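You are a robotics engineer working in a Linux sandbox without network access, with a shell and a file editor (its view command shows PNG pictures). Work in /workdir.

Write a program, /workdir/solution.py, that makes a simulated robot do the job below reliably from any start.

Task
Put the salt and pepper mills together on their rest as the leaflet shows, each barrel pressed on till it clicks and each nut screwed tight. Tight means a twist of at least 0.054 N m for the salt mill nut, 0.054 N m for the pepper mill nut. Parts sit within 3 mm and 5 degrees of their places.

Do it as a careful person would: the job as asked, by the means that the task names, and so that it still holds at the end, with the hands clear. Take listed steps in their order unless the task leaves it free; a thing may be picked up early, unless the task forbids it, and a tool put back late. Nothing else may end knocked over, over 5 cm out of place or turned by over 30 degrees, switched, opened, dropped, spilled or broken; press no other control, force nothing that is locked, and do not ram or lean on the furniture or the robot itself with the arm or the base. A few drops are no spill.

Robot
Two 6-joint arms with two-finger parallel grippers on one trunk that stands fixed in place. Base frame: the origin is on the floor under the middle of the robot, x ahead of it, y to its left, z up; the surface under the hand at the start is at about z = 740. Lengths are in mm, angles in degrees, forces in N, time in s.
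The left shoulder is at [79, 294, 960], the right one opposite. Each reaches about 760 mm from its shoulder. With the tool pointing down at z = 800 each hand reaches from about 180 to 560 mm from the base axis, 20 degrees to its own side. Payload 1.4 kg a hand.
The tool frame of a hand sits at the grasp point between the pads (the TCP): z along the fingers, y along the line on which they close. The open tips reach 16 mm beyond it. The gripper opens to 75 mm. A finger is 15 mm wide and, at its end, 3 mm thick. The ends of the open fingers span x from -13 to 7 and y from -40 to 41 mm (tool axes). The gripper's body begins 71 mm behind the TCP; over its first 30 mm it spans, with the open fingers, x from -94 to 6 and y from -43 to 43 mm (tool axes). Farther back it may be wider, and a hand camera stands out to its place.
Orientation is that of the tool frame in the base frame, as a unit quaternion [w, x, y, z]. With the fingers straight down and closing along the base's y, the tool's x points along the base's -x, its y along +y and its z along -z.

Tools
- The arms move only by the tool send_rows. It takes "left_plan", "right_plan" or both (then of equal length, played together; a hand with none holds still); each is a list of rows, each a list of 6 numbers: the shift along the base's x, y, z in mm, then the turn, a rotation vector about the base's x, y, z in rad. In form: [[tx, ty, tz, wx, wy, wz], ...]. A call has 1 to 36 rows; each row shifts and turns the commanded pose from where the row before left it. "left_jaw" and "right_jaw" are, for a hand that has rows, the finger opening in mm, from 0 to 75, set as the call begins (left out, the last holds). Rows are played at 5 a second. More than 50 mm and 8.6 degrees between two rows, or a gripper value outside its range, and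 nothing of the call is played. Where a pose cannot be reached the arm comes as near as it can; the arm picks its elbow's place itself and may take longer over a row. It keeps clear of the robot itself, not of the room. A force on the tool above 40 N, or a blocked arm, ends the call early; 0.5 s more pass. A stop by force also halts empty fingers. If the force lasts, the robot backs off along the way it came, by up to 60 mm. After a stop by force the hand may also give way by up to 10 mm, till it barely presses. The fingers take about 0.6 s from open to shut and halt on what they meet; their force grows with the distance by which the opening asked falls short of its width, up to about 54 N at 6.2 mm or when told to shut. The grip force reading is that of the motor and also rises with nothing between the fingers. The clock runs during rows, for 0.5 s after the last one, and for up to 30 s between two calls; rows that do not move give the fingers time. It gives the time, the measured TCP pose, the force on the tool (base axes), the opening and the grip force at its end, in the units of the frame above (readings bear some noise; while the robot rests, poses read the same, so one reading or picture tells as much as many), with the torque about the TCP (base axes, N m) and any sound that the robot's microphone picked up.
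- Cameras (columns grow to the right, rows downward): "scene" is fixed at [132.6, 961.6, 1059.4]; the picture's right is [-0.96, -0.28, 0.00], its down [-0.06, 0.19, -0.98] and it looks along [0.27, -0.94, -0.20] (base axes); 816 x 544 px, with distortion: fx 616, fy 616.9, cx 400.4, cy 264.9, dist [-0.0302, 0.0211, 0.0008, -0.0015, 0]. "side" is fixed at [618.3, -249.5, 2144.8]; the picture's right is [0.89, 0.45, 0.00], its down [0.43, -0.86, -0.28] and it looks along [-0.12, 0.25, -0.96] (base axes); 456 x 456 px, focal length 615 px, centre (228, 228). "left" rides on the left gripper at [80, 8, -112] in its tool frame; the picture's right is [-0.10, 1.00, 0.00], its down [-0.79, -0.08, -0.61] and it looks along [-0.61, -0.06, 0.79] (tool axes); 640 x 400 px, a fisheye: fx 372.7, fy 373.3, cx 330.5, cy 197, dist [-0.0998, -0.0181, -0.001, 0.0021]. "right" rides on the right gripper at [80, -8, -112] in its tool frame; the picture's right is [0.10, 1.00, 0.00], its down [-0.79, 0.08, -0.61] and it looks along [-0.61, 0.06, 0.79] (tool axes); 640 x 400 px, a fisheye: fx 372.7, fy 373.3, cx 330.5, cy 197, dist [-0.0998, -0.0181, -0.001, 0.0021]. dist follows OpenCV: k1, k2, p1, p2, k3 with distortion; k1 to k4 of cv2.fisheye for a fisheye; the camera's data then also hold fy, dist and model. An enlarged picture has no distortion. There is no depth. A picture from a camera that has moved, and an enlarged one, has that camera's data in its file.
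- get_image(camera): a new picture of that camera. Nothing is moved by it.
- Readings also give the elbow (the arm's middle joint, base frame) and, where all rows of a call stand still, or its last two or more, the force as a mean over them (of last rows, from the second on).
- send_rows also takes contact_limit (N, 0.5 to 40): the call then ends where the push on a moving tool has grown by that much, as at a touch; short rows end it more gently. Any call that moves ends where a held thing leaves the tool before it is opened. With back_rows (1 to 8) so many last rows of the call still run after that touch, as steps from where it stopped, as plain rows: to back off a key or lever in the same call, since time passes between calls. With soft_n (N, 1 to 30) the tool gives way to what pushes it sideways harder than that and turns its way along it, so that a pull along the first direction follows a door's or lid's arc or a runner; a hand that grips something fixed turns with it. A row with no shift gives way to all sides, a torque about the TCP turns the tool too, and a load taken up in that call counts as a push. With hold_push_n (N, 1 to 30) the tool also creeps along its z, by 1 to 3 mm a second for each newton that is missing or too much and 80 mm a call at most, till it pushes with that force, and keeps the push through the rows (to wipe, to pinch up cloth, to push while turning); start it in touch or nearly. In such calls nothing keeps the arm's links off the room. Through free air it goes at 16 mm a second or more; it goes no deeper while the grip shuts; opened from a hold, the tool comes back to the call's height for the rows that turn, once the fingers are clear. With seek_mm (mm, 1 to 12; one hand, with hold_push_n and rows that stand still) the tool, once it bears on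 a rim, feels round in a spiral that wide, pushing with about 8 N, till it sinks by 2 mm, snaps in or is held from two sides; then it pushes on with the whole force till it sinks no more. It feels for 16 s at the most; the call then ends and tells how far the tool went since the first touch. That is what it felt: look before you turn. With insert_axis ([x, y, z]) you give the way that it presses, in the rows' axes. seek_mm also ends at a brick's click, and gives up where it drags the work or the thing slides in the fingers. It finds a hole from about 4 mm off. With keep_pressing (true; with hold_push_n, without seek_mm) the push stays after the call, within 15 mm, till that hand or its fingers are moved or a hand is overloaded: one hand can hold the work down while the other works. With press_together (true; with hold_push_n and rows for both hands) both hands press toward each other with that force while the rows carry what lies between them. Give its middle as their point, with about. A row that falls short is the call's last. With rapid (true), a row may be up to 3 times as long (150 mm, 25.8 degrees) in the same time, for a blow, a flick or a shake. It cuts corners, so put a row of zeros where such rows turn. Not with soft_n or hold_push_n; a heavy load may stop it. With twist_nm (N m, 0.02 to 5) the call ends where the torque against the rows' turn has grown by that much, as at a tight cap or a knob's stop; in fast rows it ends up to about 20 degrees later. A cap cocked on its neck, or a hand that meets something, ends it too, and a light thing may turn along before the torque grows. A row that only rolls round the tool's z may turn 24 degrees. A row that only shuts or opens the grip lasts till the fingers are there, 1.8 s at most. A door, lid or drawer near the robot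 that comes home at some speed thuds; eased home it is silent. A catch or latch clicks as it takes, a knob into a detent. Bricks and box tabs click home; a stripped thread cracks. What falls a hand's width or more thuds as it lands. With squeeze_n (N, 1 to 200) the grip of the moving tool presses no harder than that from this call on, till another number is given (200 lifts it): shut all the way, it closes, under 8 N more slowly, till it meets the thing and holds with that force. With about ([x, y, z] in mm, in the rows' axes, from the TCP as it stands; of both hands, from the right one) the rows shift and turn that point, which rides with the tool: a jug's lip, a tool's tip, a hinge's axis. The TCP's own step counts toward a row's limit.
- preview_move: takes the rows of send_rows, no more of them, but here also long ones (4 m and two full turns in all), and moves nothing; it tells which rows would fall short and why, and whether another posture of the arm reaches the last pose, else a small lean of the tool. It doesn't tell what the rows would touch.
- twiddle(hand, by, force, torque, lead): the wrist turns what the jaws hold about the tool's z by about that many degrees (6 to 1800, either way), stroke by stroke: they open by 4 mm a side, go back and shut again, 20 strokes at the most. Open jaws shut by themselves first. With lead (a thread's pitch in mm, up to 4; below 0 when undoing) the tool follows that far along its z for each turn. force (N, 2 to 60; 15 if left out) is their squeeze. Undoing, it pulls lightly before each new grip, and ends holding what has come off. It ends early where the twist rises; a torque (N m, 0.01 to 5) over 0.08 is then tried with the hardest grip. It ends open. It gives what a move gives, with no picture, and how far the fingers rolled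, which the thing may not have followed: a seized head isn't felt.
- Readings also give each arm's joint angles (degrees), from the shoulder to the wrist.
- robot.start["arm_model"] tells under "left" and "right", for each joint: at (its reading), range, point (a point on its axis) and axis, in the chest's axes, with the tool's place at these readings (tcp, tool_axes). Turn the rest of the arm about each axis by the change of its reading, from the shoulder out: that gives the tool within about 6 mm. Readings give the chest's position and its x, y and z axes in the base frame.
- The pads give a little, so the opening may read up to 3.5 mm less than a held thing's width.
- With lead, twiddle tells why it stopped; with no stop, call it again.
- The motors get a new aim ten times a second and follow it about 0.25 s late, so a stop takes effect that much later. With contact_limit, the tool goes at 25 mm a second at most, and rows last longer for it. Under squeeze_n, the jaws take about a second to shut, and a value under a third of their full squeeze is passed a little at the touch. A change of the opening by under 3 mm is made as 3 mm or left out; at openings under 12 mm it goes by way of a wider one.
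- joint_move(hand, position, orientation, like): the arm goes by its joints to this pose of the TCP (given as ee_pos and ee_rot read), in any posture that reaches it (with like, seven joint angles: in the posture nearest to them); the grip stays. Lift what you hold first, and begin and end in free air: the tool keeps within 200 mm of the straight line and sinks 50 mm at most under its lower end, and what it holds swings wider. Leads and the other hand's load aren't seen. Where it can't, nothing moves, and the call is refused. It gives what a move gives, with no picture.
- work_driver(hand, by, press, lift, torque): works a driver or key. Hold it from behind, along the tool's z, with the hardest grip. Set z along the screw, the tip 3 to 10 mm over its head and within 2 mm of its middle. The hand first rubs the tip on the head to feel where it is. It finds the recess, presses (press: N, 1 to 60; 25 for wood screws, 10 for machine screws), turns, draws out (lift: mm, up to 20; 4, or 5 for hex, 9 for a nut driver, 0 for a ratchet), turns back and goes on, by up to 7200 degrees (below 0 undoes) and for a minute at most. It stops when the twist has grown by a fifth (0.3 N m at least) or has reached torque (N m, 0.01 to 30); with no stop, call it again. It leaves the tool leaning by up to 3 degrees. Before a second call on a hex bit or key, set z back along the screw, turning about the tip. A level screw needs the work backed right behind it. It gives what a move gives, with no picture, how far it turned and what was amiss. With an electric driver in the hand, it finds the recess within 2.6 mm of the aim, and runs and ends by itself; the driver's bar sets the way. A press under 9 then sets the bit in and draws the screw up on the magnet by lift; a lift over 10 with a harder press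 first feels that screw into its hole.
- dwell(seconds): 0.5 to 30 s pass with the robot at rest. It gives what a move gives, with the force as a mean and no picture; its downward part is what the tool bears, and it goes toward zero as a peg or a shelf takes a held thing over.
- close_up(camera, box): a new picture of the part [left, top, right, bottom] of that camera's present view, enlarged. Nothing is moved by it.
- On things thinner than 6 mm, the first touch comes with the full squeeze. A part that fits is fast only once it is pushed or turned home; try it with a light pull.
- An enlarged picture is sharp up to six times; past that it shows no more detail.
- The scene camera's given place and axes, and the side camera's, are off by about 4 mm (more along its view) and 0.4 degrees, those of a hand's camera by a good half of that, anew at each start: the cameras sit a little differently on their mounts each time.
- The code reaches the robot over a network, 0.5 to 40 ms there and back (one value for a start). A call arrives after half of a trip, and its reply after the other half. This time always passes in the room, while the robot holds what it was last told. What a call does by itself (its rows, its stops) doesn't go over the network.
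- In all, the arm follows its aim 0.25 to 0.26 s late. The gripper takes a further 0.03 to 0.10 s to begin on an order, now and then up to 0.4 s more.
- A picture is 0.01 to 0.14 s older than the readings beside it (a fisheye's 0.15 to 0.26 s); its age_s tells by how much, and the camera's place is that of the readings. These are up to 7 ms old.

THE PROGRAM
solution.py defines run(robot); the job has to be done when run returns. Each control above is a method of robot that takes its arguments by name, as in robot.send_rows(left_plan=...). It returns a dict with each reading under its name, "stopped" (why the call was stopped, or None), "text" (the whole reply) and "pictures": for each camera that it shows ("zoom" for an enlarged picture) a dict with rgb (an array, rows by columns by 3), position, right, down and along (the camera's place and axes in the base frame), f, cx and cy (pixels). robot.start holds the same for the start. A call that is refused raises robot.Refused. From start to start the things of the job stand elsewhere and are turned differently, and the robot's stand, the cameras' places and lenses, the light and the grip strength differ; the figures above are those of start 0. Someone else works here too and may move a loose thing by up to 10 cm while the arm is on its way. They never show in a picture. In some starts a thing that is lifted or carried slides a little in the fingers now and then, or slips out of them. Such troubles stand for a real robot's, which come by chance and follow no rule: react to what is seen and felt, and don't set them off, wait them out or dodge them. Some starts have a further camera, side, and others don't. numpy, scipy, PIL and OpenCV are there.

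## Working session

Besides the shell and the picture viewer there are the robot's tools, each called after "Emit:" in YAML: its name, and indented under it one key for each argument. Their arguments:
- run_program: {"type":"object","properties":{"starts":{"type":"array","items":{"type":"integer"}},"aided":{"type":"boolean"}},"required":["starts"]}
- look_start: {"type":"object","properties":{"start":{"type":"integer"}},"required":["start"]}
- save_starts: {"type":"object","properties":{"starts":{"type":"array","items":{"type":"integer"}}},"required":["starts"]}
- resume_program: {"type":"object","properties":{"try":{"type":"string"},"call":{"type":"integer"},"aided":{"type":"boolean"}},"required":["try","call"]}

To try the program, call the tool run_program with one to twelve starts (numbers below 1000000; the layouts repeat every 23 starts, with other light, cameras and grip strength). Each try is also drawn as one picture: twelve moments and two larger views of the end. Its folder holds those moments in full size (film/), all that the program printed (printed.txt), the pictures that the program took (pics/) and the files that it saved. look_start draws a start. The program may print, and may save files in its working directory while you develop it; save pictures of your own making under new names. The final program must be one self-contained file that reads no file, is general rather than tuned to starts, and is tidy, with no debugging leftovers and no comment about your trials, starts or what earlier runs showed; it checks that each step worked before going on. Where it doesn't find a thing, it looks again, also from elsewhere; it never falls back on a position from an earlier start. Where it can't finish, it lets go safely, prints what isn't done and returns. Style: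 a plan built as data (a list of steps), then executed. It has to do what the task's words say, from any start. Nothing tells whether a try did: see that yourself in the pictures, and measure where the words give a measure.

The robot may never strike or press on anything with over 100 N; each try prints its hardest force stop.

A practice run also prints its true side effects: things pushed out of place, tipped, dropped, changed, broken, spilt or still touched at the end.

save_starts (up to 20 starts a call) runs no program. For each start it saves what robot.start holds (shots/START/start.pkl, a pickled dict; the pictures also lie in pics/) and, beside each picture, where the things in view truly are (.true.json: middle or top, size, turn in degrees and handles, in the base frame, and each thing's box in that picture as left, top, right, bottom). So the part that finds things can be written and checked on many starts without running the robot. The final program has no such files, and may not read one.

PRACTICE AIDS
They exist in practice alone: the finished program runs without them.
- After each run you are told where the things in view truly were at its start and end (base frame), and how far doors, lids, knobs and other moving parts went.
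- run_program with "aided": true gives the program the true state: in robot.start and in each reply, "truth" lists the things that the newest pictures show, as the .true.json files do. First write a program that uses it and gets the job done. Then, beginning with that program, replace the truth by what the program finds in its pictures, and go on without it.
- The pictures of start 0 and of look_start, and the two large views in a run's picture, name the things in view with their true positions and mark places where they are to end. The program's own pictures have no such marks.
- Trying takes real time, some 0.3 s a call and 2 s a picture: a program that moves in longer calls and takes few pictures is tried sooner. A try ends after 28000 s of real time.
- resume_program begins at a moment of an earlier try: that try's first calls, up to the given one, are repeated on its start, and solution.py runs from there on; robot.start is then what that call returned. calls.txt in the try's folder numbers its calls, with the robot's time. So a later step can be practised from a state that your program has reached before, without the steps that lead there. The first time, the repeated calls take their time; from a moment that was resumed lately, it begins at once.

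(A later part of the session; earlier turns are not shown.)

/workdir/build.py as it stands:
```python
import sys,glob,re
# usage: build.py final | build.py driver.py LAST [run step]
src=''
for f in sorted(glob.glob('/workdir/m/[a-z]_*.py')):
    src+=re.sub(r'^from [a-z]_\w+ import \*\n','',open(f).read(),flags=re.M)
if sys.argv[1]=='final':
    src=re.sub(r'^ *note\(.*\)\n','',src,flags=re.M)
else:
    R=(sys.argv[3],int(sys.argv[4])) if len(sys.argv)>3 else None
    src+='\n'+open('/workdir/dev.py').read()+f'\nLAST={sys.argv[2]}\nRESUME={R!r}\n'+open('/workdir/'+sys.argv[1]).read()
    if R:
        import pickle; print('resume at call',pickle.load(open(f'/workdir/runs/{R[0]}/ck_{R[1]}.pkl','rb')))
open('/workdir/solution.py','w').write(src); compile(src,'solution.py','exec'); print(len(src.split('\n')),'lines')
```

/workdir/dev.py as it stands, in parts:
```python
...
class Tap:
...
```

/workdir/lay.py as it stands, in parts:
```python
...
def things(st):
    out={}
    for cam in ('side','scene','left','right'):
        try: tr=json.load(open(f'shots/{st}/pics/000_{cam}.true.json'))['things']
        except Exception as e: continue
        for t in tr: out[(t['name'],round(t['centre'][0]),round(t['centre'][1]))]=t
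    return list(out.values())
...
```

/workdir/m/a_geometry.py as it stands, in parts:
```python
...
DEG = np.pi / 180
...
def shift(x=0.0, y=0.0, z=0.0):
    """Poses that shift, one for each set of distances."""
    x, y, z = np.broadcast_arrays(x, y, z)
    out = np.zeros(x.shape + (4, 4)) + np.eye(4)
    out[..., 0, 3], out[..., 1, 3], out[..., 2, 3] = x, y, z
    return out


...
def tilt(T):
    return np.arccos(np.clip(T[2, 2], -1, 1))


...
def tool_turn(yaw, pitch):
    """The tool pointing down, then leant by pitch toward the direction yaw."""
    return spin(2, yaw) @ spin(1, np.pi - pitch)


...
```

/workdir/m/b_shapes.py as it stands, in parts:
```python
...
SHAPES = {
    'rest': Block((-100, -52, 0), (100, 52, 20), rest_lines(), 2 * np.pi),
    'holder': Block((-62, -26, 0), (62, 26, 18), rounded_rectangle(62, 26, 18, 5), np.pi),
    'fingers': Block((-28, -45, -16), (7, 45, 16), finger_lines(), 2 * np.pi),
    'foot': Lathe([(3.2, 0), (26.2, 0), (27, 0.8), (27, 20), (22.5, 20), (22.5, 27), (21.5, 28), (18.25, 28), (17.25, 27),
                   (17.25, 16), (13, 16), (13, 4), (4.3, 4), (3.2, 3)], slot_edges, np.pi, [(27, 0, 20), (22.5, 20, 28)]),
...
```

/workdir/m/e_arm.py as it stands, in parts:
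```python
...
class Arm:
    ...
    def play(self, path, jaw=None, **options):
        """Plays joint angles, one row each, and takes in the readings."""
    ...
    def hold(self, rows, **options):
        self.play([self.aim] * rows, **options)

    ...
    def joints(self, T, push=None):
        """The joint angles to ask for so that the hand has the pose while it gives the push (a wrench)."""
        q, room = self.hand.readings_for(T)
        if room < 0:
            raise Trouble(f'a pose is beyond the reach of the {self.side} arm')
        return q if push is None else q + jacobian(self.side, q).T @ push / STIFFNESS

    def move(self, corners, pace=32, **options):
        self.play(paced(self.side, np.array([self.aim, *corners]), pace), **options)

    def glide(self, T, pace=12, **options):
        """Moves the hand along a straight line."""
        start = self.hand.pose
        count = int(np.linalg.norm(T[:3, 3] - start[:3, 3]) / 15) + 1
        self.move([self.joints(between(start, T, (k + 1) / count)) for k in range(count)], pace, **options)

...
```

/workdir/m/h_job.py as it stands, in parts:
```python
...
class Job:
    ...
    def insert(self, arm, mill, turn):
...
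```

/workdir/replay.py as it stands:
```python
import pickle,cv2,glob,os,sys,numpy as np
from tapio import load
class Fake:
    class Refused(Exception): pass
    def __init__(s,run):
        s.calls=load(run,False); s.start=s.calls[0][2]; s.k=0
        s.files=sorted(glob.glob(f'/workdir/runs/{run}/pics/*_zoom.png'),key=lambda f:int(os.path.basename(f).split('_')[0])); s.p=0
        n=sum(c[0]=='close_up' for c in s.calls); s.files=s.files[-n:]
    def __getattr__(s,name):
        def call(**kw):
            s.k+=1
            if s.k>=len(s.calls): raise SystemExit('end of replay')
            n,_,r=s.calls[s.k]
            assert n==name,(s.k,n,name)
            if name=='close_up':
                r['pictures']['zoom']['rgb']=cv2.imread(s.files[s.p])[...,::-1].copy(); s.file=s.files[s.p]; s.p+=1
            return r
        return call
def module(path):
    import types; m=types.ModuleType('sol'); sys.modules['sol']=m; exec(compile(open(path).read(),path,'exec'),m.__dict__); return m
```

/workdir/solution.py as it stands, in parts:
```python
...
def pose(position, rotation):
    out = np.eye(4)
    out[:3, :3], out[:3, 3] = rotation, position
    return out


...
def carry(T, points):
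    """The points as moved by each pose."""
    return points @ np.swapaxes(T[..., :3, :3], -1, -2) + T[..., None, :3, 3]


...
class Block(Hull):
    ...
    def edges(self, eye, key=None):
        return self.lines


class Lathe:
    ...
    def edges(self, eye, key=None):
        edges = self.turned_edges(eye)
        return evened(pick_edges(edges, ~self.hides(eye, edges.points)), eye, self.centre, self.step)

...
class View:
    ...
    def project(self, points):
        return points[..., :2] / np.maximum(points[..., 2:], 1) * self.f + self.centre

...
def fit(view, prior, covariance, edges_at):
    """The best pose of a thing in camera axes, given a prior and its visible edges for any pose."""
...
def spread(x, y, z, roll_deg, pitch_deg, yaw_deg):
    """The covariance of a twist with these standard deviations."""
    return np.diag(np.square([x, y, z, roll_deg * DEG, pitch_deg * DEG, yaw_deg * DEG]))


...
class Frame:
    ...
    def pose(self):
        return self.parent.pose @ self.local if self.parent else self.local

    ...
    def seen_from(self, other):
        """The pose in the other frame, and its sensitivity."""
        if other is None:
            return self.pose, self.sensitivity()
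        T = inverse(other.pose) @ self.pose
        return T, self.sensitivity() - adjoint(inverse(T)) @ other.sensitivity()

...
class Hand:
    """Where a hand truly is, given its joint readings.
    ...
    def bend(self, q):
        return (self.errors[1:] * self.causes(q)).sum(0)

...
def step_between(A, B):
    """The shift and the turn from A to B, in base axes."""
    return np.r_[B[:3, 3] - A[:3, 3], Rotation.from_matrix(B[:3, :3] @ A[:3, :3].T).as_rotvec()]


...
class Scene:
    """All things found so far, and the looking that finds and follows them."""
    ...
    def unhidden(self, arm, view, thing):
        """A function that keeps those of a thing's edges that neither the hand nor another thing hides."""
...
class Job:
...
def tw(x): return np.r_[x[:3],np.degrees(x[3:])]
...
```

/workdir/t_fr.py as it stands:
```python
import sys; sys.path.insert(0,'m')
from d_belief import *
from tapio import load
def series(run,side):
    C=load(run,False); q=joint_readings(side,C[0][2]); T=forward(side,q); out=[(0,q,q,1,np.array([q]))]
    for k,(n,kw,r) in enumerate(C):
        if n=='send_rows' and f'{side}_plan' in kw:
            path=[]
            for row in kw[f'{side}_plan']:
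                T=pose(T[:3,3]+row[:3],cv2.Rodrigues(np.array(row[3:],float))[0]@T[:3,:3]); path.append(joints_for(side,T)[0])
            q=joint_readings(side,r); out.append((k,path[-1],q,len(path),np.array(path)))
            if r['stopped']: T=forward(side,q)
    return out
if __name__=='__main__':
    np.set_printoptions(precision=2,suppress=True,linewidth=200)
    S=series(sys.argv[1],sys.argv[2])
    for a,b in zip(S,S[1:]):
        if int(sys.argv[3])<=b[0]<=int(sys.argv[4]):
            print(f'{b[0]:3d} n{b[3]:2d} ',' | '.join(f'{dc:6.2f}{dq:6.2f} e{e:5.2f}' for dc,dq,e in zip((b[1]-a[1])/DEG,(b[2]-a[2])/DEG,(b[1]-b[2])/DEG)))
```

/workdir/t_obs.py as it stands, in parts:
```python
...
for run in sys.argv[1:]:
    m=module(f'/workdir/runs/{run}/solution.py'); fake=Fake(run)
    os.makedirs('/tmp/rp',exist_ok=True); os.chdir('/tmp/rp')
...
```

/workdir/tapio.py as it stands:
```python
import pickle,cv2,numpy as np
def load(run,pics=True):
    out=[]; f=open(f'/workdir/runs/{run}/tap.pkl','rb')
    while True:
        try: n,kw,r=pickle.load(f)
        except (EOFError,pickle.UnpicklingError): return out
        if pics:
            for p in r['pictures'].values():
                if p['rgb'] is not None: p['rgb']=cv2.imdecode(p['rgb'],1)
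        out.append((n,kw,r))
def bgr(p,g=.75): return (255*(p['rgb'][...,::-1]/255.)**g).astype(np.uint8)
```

```bash
cd /workdir; cat > t_dbg.py <<'E'
import sys,os,numpy as np
from replay import *
run='018_start0'
m=module(f'/workdir/runs/{run}/solution.py'); fake=Fake(run)
os.makedirs('/tmp/rp',exist_ok=True); os.chdir('/tmp/rp')
def note(tag,*a):
    if tag=='observe' and fake.k==286:
        arm,view,thing,F,moved=a
        T,H=thing.seen_from(arm.camera)
        print('cam',arm.camera.pose.round(2),'\nring',thing.pose[:3,3],'hand',arm.hand.pose[:3,3])
        print('prior px',view.project(m.carry(T,np.array([[0,0,22.]]))),T[:3,3])
        print('sd',np.sqrt(np.diag(H@thing.belief.covariance@H.T)))
        import pickle
        keep=m.Scene.unhidden(job[0].scene,arm,view,thing)
        f=m.fit(view,T,m.spread(12,12,12,3,3,0.1),lambda T:keep(T,thing.edges(T)))
        print(f.support,m.tw(m.step_between(thing.pose,arm.camera.pose@f.pose)))
        print((arm.hand.errors/m.Hand.UNITS).round(2),np.degrees(arm.hand.bend(arm.hand.q)),arm.camera.local)
        print(view.f,view.centre)
job=[]
J=m.Job.__init__
def init(s,r): J(s,r); job.append(s)
m.Job.__init__=init
m.note=note
try: m.run(fake)
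except SystemExit: pass
E
OMP_NUM_THREADS=1 python3 t_dbg.py
```

```text
cam [[  -0.3   -0.     1.   582.6]
 [   1.     0.1    0.3 -137.6]
 [  -0.1    1.    -0.   819.6]
 [   0.     0.     0.     1. ]] 
ring [717.3 -99.6 740. ] hand [ 713.1 -100.   809.4]
prior px [[300.7 216.4]] [  4.8 -77.5 141. ]
sd [1.  1.1 1.  0.  0.  0.1]
0.9282677303061395 [-4.9 -2.7 -8.5 -0.4  1.1 -0. ]
[[-9.6 -5.7 -2.8 -0.2 -0.5 -0.6]
 [-0.1 -0.4  0.2 -1.7 -1.4 -1.9]
 [ 0.   0.   0.1  0.7  0.6  0.5]
 [ 0.1  0.   0.   0.   0.  -0. ]
 [-0.   0.   0.  -0.  -0.   0. ]] [-0.1  0.1  0.5 -1.1 -1.4 -1.9] [[   0.1   -0.8   -0.6   76.5]
 [   1.     0.1    0.1   -8.1]
 [  -0.    -0.6    0.8 -112.5]
 [   0.     0.     0.     1. ]]
836.3 [282.5 546.7]
FAIL 8 fit the pepper mill's ring Trouble('the ring is not where it should be')
{'send_rows': [194, 0.0], 'close_up': [92, 0.0]}
```

```bash
cd /workdir; OMP_NUM_THREADS=1 python3 - <<'E'
import sys; sys.path.insert(0,'m')
from d_belief import *
from tapio import load
from t_fr import series
import pickle
S=series('018_start0','right')
s={a[0]:a for a in S}
pickle.dump((s[284][1],s[285][4]),open('/workdir/path285.pkl','wb'))
np.set_printoptions(precision=1,suppress=True,linewidth=200)
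print(np.degrees(s[285][4][-14:]))
E
cat > x3.py <<'E'
def run(robot):
    job=Job(Tap(robot)); arm=job.arms[0]
    q0,path=pickle.load(open('/workdir/path285.pkl','rb'))
    def two(tag,box):
        a=arm.robot.close_up(camera='right',box=box)['pictures']['zoom']; q=arm.hand.q
        arm.hold(5)
        b=arm.robot.close_up(camera='right',box=box)['pictures']['zoom']
        g=[cv2.cvtColor(p['rgb'],cv2.COLOR_RGB2GRAY).astype(np.float32)[:300] for p in (a,b)]
        print(tag,np.round(cv2.phaseCorrelate(*g)[0],1),'f',a['f'],'age',a['age_s'],'dq',np.round((arm.hand.q-q)/DEG,2),'lag',np.round((arm.aim-arm.hand.q)/DEG,2))
    arm.move([q0],jaw=51)
    arm.play(path); two('same',[225,4,460,229])
    arm.move([q0]); two('back',[225,4,460,229])
    arm.move([arm.joints(shift(450,-250,900)@tool_turn(0,.3))]); two('travel',[225,4,460,229])
    arm.glide(shift(450,-250,870)@tool_turn(0,.3)); two('glide',[225,4,460,229])
    arm.glide(shift(450,-250,898)@tool_turn(0,.3),8); two('up',[225,4,460,229])
    arm.move([arm.joints(shift(450,0,970)@tool_turn(0,.3))]); two('travel',[225,4,460,229])
E
python3 build.py x3.py 0
```

```text
[[21.6 53.9 39.8 31.7 99.3 11.5]
 [18.9 55.1 38.6 27.7 96.   6. ]
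 [18.6 60.2 34.9 25.9 95.6  5.4]
 [18.6 62.6 35.8 22.6 95.6  5.4]
 [18.6 62.1 41.4 17.6 95.6  5.4]
 [18.6 63.  42.1 18.4 95.6  5.4]
 [18.6 65.1 38.9 24.  95.6  5.4]
 [18.6 66.8 38.2 26.  95.5  5.5]
 [18.7 67.5 43.  20.4 95.5  5.5]
 [18.7 71.2 38.5 21.1 95.5  5.5]
 [18.7 75.2 32.9 22.5 95.4  5.5]
 [18.7 78.7 28.1 23.6 95.4  5.5]
 [18.7 80.8 25.1 24.4 95.4  5.5]
 [18.7 81.6 24.  24.6 95.4  5.5]]
1875 lines
```

Emit:
run_program:
  starts: [0]

```text
start 0: the program crashed; ended at 29 s after 21 calls; force stops 0; side effects: none; picture: runs/019_start0/film.png
truly, at the start (base frame, mm): mill rest middle [354.0, 15.0, 750.0], turned -165.0 degrees; salt mill foot middle [583.0, -258.0, 754.0], turned -120.0 degrees; salt mill shaft middle [590.0, -157.0, 828.0], turned -90.0 degrees; salt burr ring middle [470.0, 184.0, 751.0], turned 86.0 degrees; spacer sleeve middle [567.0, -7.0, 751.0], turned 97.0 degrees; guide collar middle [751.0, -186.0, 749.0], turned 84.0 degrees; salt mill head middle [519.0, 86.0, 758.0], turned 162.0 degrees; pepper mill foot middle [566.0, 411.0, 754.0], turned -169.0 degrees; pepper mill shaft middle [589.0, -93.0, 828.0], turned -65.0 degrees; pepper burr ring middle [722.0, -90.0, 751.0], turned 174.0 degrees; spacer sleeve middle [620.0, 149.0, 751.0], turned -43.0 degrees; guide collar middle [600.0, 79.0, 749.0], turned -129.0 degrees; pepper mill head middle [248.0, 246.0, 758.0], turned 40.0 degrees; salt mill barrel middle [510.0, 293.0, 766.0], turned -31.0 degrees; salt mill nut middle [377.0, -98.0, 749.0], turned -57.0 degrees; pepper mill barrel middle [457.0, -206.0, 766.0], turned -91.0 degrees
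truly, at the end (base frame, mm): mill rest middle [354.0, 15.0, 750.0], turned -165.0 degrees; salt mill foot middle [583.0, -258.0, 754.0], turned -120.0 degrees; salt mill shaft middle [590.0, -157.0, 828.0], turned -90.0 degrees; salt burr ring middle [470.0, 184.0, 751.0], turned 86.0 degrees; spacer sleeve middle [567.0, -7.0, 751.0], turned 97.0 degrees; guide collar middle [751.0, -186.0, 749.0], turned 84.0 degrees; salt mill head middle [519.0, 86.0, 758.0], turned 162.0 degrees; pepper mill foot middle [566.0, 411.0, 754.0], turned -169.0 degrees; pepper mill shaft middle [631.0, 21.0, 747.0], turned -22.0 degrees; pepper burr ring middle [722.0, -90.0, 751.0], turned 174.0 degrees; spacer sleeve middle [620.0, 149.0, 751.0], turned -43.0 degrees; guide collar middle [600.0, 79.0, 749.0], turned -129.0 degrees; pepper mill head middle [248.0, 246.0, 758.0], turned 40.0 degrees; salt mill barrel middle [510.0, 293.0, 766.0], turned -31.0 degrees; salt mill nut middle [377.0, -98.0, 749.0], turned -57.0 degrees; pepper mill barrel middle [457.0, -206.0, 766.0], turned -91.0 degrees
same [ -4.3 105.6] f 836.3 age 0.236 dq [-0.1  0.1 -0.1  0.  -0.1 -0.1] lag [-0.1 -1.4  4.6 -2.4 -0.3  0. ]
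back [2.9 1.2] f 836.3 age 0.24 dq [-0.  0.  0. -0. -0. -0.] lag [ 0.2 -0.5  0.1  0.3  0.6  0.4]
travel [4.  2.8] f 836.3 age 0.244 dq [-0.1  0.   0.  -0.  -0.   0. ] lag [-0.2 -0.5  0.2 -0.4 -0.2 -0.4]
glide [0.  0.8] f 836.3 age 0.25 dq [-0.   0.  -0.   0.1  0.  -0. ] lag [-0.2  0.2  0.5 -0.6 -0.1 -0.2]
up [-0.  -0.1] f 836.3 age 0.223 dq [-0.  -0.   0.  -0.1 -0.  -0. ] lag [-0.2 -0.5 -0.3  0.1 -0.2 -0.2]
Traceback (most recent call last):
  File "solution.py", line 1874, in run
    arm.move([arm.joints(shift(450,0,970)@tool_turn(0,.3))]); two('travel',[225,4,460,229])
              ~~~~~~~~~~^^^^^^^^^^^^^^^^^^^^^^^^^^^^^^^^^^
  File "solution.py", line 952, in joints
    raise Trouble(f'a pose is beyond the reach of the {self.side} arm')
<run_path>.Trouble: a pose is beyond the reach of the right arm
```

```bash
cd /workdir
cat lay.py; OMP_NUM_THREADS=1 python3 - <<'E'
import sys; sys.path.insert(0,'m')
from b_shapes import *
from lay import things
for k,s in SHAPES.items():
    print(k,[round(tilt(T)/DEG) for T in s.restings])
for st in range(23):
    t=things(st)
    r=[x for x in (t.values() if isinstance(t,dict) else t) if 'rest' in str(x)][:1] if not isinstance(t,dict) else [v for k,v in t.items() if 'rest' in k]
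    print(st,r)
E
```

```text
import json,numpy as np,sys,pickle
sys.path.insert(0,'src')
from k0 import *
def things(st):
    out={}
    for cam in ('side','scene','left','right'):
        try: tr=json.load(open(f'shots/{st}/pics/000_{cam}.true.json'))['things']
        except Exception as e: continue
        for t in tr: out[(t['name'],round(t['centre'][0]),round(t['centre'][1]))]=t
    return list(out.values())
if __name__=='__main__':
  for st in range(23):
    T=things(st); s=''
    for t in sorted(T,key=lambda t:t['name'].split()[-1]):
        c=t['centre']; n=t['name'].split(); nm=(n[0][0] if n[0] in('salt','pepper') else '')+n[-1][:3]
        s+=f" {nm}({c[0]:.0f},{c[1]:.0f}"+(f",{t['yaw']:.0f}" if n[-1] in('rest','barrel') else '')+')'
    print(st,len(T),s)
rest [0]
holder [0]
fingers [0]
foot [0, 90, 123, 180]
shaft [0, 93, 180]
ring [0, 90, 180]
sleeve [0, 90, 180]
barrel [0, 91, 180]
collar [0, 90, 180]
head [0, 89, 97, 110, 177]
nut [0, 63, 90, 133, 180]
0 [{'name': 'mill rest', 'centre': [354.0, 15.0, 750.0], 'size': [200.0, 104.0, 20.0], 'yaw': -165.0, 'tilt': 0, 'foot_top_z': [740.0, 760.0], 'box': [403, 4, 531, 196]}]
1 [{'name': 'mill rest', 'centre': [537.0, 13.0, 750.0], 'size': [200.0, 104.0, 20.0], 'yaw': -90.0, 'tilt': 0, 'foot_top_z': [740.0, 760.0], 'box': [522, 209, 618, 273]}]
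2 [{'name': 'mill rest', 'centre': [486.0, 69.0, 750.0], 'size': [200.0, 104.0, 20.0], 'yaw': -95.0, 'tilt': 0, 'foot_top_z': [740.0, 760.0], 'box': [362, 156, 530, 261]}]
3 [{'name': 'mill rest', 'centre': [408.0, -46.0, 750.0], 'size': [200.0, 104.0, 20.0], 'yaw': 9.0, 'tilt': 0, 'foot_top_z': [740.0, 760.0], 'box': [363, 51, 481, 227]}]
4 [{'name': 'mill rest', 'centre': [480.0, -70.0, 750.0], 'size': [200.0, 104.0, 20.0], 'yaw': -90.0, 'tilt': 0, 'foot_top_z': [740.0, 760.0], 'box': [254, 143, 440, 241]}]
5 [{'name': 'mill rest', 'centre': [477.0, 87.0, 750.0], 'size': [200.0, 104.0, 20.0], 'yaw': -90.0, 'tilt': 0, 'foot_top_z': [740.0, 760.0], 'box': [397, 151, 562, 249]}]
6 [{'name': 'mill rest', 'centre': [472.0, 24.0, 750.0], 'size': [200.0, 104.0, 20.0], 'yaw': -91.0, 'tilt': 0, 'foot_top_z': [740.0, 760.0], 'box': [357, 136, 517, 217]}]
7 [{'name': 'mill rest', 'centre': [480.0, -20.0, 750.0], 'size': [200.0, 104.0, 20.0], 'yaw': -90.0, 'tilt': 0, 'foot_top_z': [740.0, 760.0], 'box': [349, 147, 503, 227]}]
8 [{'name': 'mill rest', 'centre': [473.0, 35.0, 750.0], 'size': [200.0, 104.0, 20.0], 'yaw': -90.0, 'tilt': 0, 'foot_top_z': [740.0, 760.0], 'box': [319, 189, 497, 277]}]
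9 [{'name': 'mill rest', 'centre': [562.0, 134.0, 750.0], 'size': [200.0, 104.0, 20.0], 'yaw': -8.0, 'tilt': 0, 'foot_top_z': [740.0, 760.0], 'box': [458, 186, 536, 264]}]
10 [{'name': 'mill rest', 'centre': [337.0, -176.0, 750.0], 'size': [200.0, 104.0, 20.0], 'yaw': 26.0, 'tilt': 0, 'foot_top_z': [740.0, 760.0], 'box': [497, 56, 580, 212]}]
11 [{'name': 'mill rest', 'centre': [519.0, 86.0, 750.0], 'size': [200.0, 104.0, 20.0], 'yaw': 90.0, 'tilt': 0, 'foot_top_z': [740.0, 760.0], 'box': [555, 235, 638, 303]}]
12 [{'name': 'mill rest', 'centre': [445.0, 5.0, 750.0], 'size': [200.0, 104.0, 20.0], 'yaw': 7.0, 'tilt': 0, 'foot_top_z': [740.0, 760.0], 'box': [389, 95, 507, 249]}]
13 [{'name': 'mill rest', 'centre': [490.0, -82.0, 750.0], 'size': [200.0, 104.0, 20.0], 'yaw': -91.0, 'tilt': 0, 'foot_top_z': [740.0, 760.0], 'box': [299, 149, 473, 240]}]
14 [{'name': 'mill rest', 'centre': [431.0, 34.0, 750.0], 'size': [200.0, 104.0, 20.0], 'yaw': -16.0, 'tilt': 0, 'foot_top_z': [740.0, 760.0], 'box': [588, 152, 667, 267]}]
15 [{'name': 'mill rest', 'centre': [480.0, 130.0, 750.0], 'size': [200.0, 104.0, 20.0], 'yaw': -90.0, 'tilt': 0, 'foot_top_z': [740.0, 760.0], 'box': [564, 206, 645, 277]}]
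16 [{'name': 'mill rest', 'centre': [506.0, -163.0, 750.0], 'size': [200.0, 104.0, 20.0], 'yaw': -83.0, 'tilt': 0, 'foot_top_z': [740.0, 760.0], 'box': [238, 144, 433, 228]}]
17 [{'name': 'mill rest', 'centre': [483.0, 16.0, 750.0], 'size': [200.0, 104.0, 20.0], 'yaw': -84.0, 'tilt': 0, 'foot_top_z': [740.0, 760.0], 'box': [563, 175, 649, 247]}]
18 [{'name': 'mill rest', 'centre': [378.0, -35.0, 750.0], 'size': [200.0, 104.0, 20.0], 'yaw': 4.0, 'tilt': 0, 'foot_top_z': [740.0, 760.0], 'box': [341, 14, 474, 207]}]
19 [{'name': 'mill rest', 'centre': [535.0, 144.0, 750.0], 'size': [200.0, 104.0, 20.0], 'yaw': -89.0, 'tilt': 0, 'foot_top_z': [740.0, 760.0], 'box': [562, 209, 635, 262]}]
20 [{'name': 'mill rest', 'centre': [423.0, 15.0, 750.0], 'size': [200.0, 104.0, 20.0], 'yaw': -157.0, 'tilt': 0, 'foot_top_z': [740.0, 760.0], 'box': [381, 71, 491, 249]}]
21 [{'name': 'mill rest', 'centre': [483.0, 10.0, 750.0], 'size': [200.0, 104.0, 20.0], 'yaw': -86.0, 'tilt': 0, 'foot_top_z': [740.0, 760.0], 'box': [544, 211, 634, 273]}]
22 [{'name': 'mill rest', 'centre': [457.0, 87.0, 750.0], 'size': [200.0, 104.0, 20.0], 'yaw': 177.0, 'tilt': 0, 'foot_top_z': [740.0, 760.0], 'box': [447, 111, 556, 248]}]
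```

```bash
cd /workdir; ls *.png *.jpg 2>/dev/null | tr '\n' ' '; ls; cat shots/0/pics/000_side.true.json | head -c 1500
```

```text
build.py
cal2.py
calib.pkl
calib.py
calib2.pkl
det.pkl
dev.py
errm.py
errm2.py
keys.pkl
lay.py
lg.sh
m
mont.py
obs.pkl
old
par.pkl
path285.pkl
pics
replay.py
runs
shapes0.py
shots
solution.py
src
start0
survey.pkl
t_a.py
t_arm.py
t_burr.py
t_cal.py
t_crop.py
t_dbg.py
t_det.py
t_det2.py
t_det3.py
t_fin.py
t_fin2.py
t_fr.py
t_key2.py
t_key3.py
t_key3b.py
t_keys.py
t_obs.py
t_ov.py
tapio.py
x1.py
x2.py
x3.py
{"time_s": 0.0, "things": [{"name": "mill rest", "centre": [354.0, 15.0, 750.0], "size": [200.0, 104.0, 20.0], "yaw": -165.0, "tilt": 0, "foot_top_z": [740.0, 760.0], "box": [132, 216, 221, 275]}, {"name": "salt mill foot", "centre": [583.0, -258.0, 754.0], "size": [53.0, 53.0, 28.0], "yaw": -120.0, "tilt": 0, "foot_top_z": [740.0, 768.0], "box": [196, 386, 221, 412]}, {"name": "salt mill shaft", "centre": [590.0, -157.0, 828.0], "size": [23.0, 23.0, 150.0], "yaw": -90.0, "tilt": 0, "foot_top_z": [753.0, 903.0], "box": [227, 352, 237, 364]}, {"name": "salt burr ring", "centre": [470.0, 184.0, 751.0], "size": [43.0, 33.0, 22.0], "yaw": 86.0, "tilt": 0, "foot_top_z": [740.0, 762.0], "box": [245, 198, 259, 214]}, {"name": "spacer sleeve", "centre": [567.0, -7.0, 751.0], "size": [14.0, 14.0, 22.0], "yaw": 97.0, "tilt": 0, "foot_top_z": [740.0, 762.0], "box": [249, 291, 256, 299]}, {"name": "guide collar", "centre": [751.0, -186.0, 749.0], "size": [41.0, 41.0, 19.0], "yaw": 84.0, "tilt": 0, "foot_top_z": [740.0, 759.0], "box": [282, 395, 301, 415]}, {"name": "salt mill head", "centre": [519.0, 86.0, 758.0], "size": [52.0, 52.0, 36.0], "yaw": 162.0, "tilt": 0, "foot_top_z": [740.0, 776.0], "box": [241, 239, 263, 262]}, {"name": "pepper mill foot",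 "centre": [566.0, 411.0, 754.0], "size": [53.0, 53.0, 28.0], "yaw": -169.0, "tilt": 0, "foot_top_z": [740.0, 768.0], "box": [316, 133, 340, 157]}, {"name": "pepper mill shaft", "centre": [589.0, -93.0, 828.0], "size": [23.0, 23.0, 150.0],
```

```bash
cd /workdir; ls pics | tr '\n' ' ' | cut -c1-1500; echo; ls old src
```

```text
a.png m.png m1.png m2.png 

old:
a1.py
a2.py
a3.py
e1.py
e2.py
e3.py
e4.py
e5.py
e6.py
e7.py
fitk.py
t1.py

src:
k0.py
v0.py
```

```bash
cd /workdir; for r in runs/00[1-6]*; do echo $r $(ls $r/pics | grep png | wc -l) $(ls $r/*.png $r/*.jpg 2>/dev/null| xargs -n1 basename | head -8 | tr '\n' ' '); done; cat mont.py; grep -n -i "leaf" old/*.py | head
```

```text
runs/001_start0 12 film.png
runs/004_start1 12 film.png
runs/005_start0 4 film.png
runs/006_start1 50 film.png
import cv2, numpy as np, sys
def mont(files,out,cols=2,w=816,labels=None):
    ims=[]
    for i,f in enumerate(files):
        im=cv2.imread(f) if isinstance(f,str) else f
        im=cv2.resize(im,(w,int(round(im.shape[0]*w/im.shape[1]))),interpolation=cv2.INTER_AREA)
        cv2.putText(im,str(labels[i]) if labels else (f.split('/')[-1][:-4] if isinstance(f,str) else str(i)),(4,16),0,0.55,(0,255,255),1)
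        ims.append(im)
    rows=[]
    for i in range(0,len(ims),cols):
        r=ims[i:i+cols]; h=max(x.shape[0] for x in r)
        r=[np.pad(x,((0,h-x.shape[0]),(0,0),(0,0))) for x in r]+[np.zeros((h,w,3),np.uint8)]*(cols-len(r))
        rows.append(np.hstack(r))
    cv2.imwrite(out,np.vstack(rows))
if __name__=='__main__':
    mont(sys.argv[3:],'/workdir/pics/m.png',int(sys.argv[1]),int(sys.argv[2]))
```

```bash
cd /workdir; python3 mont.py 4 380 runs/001_start0/pics/*.png runs/005_start0/pics/*.png
```

```text
(no output)
```

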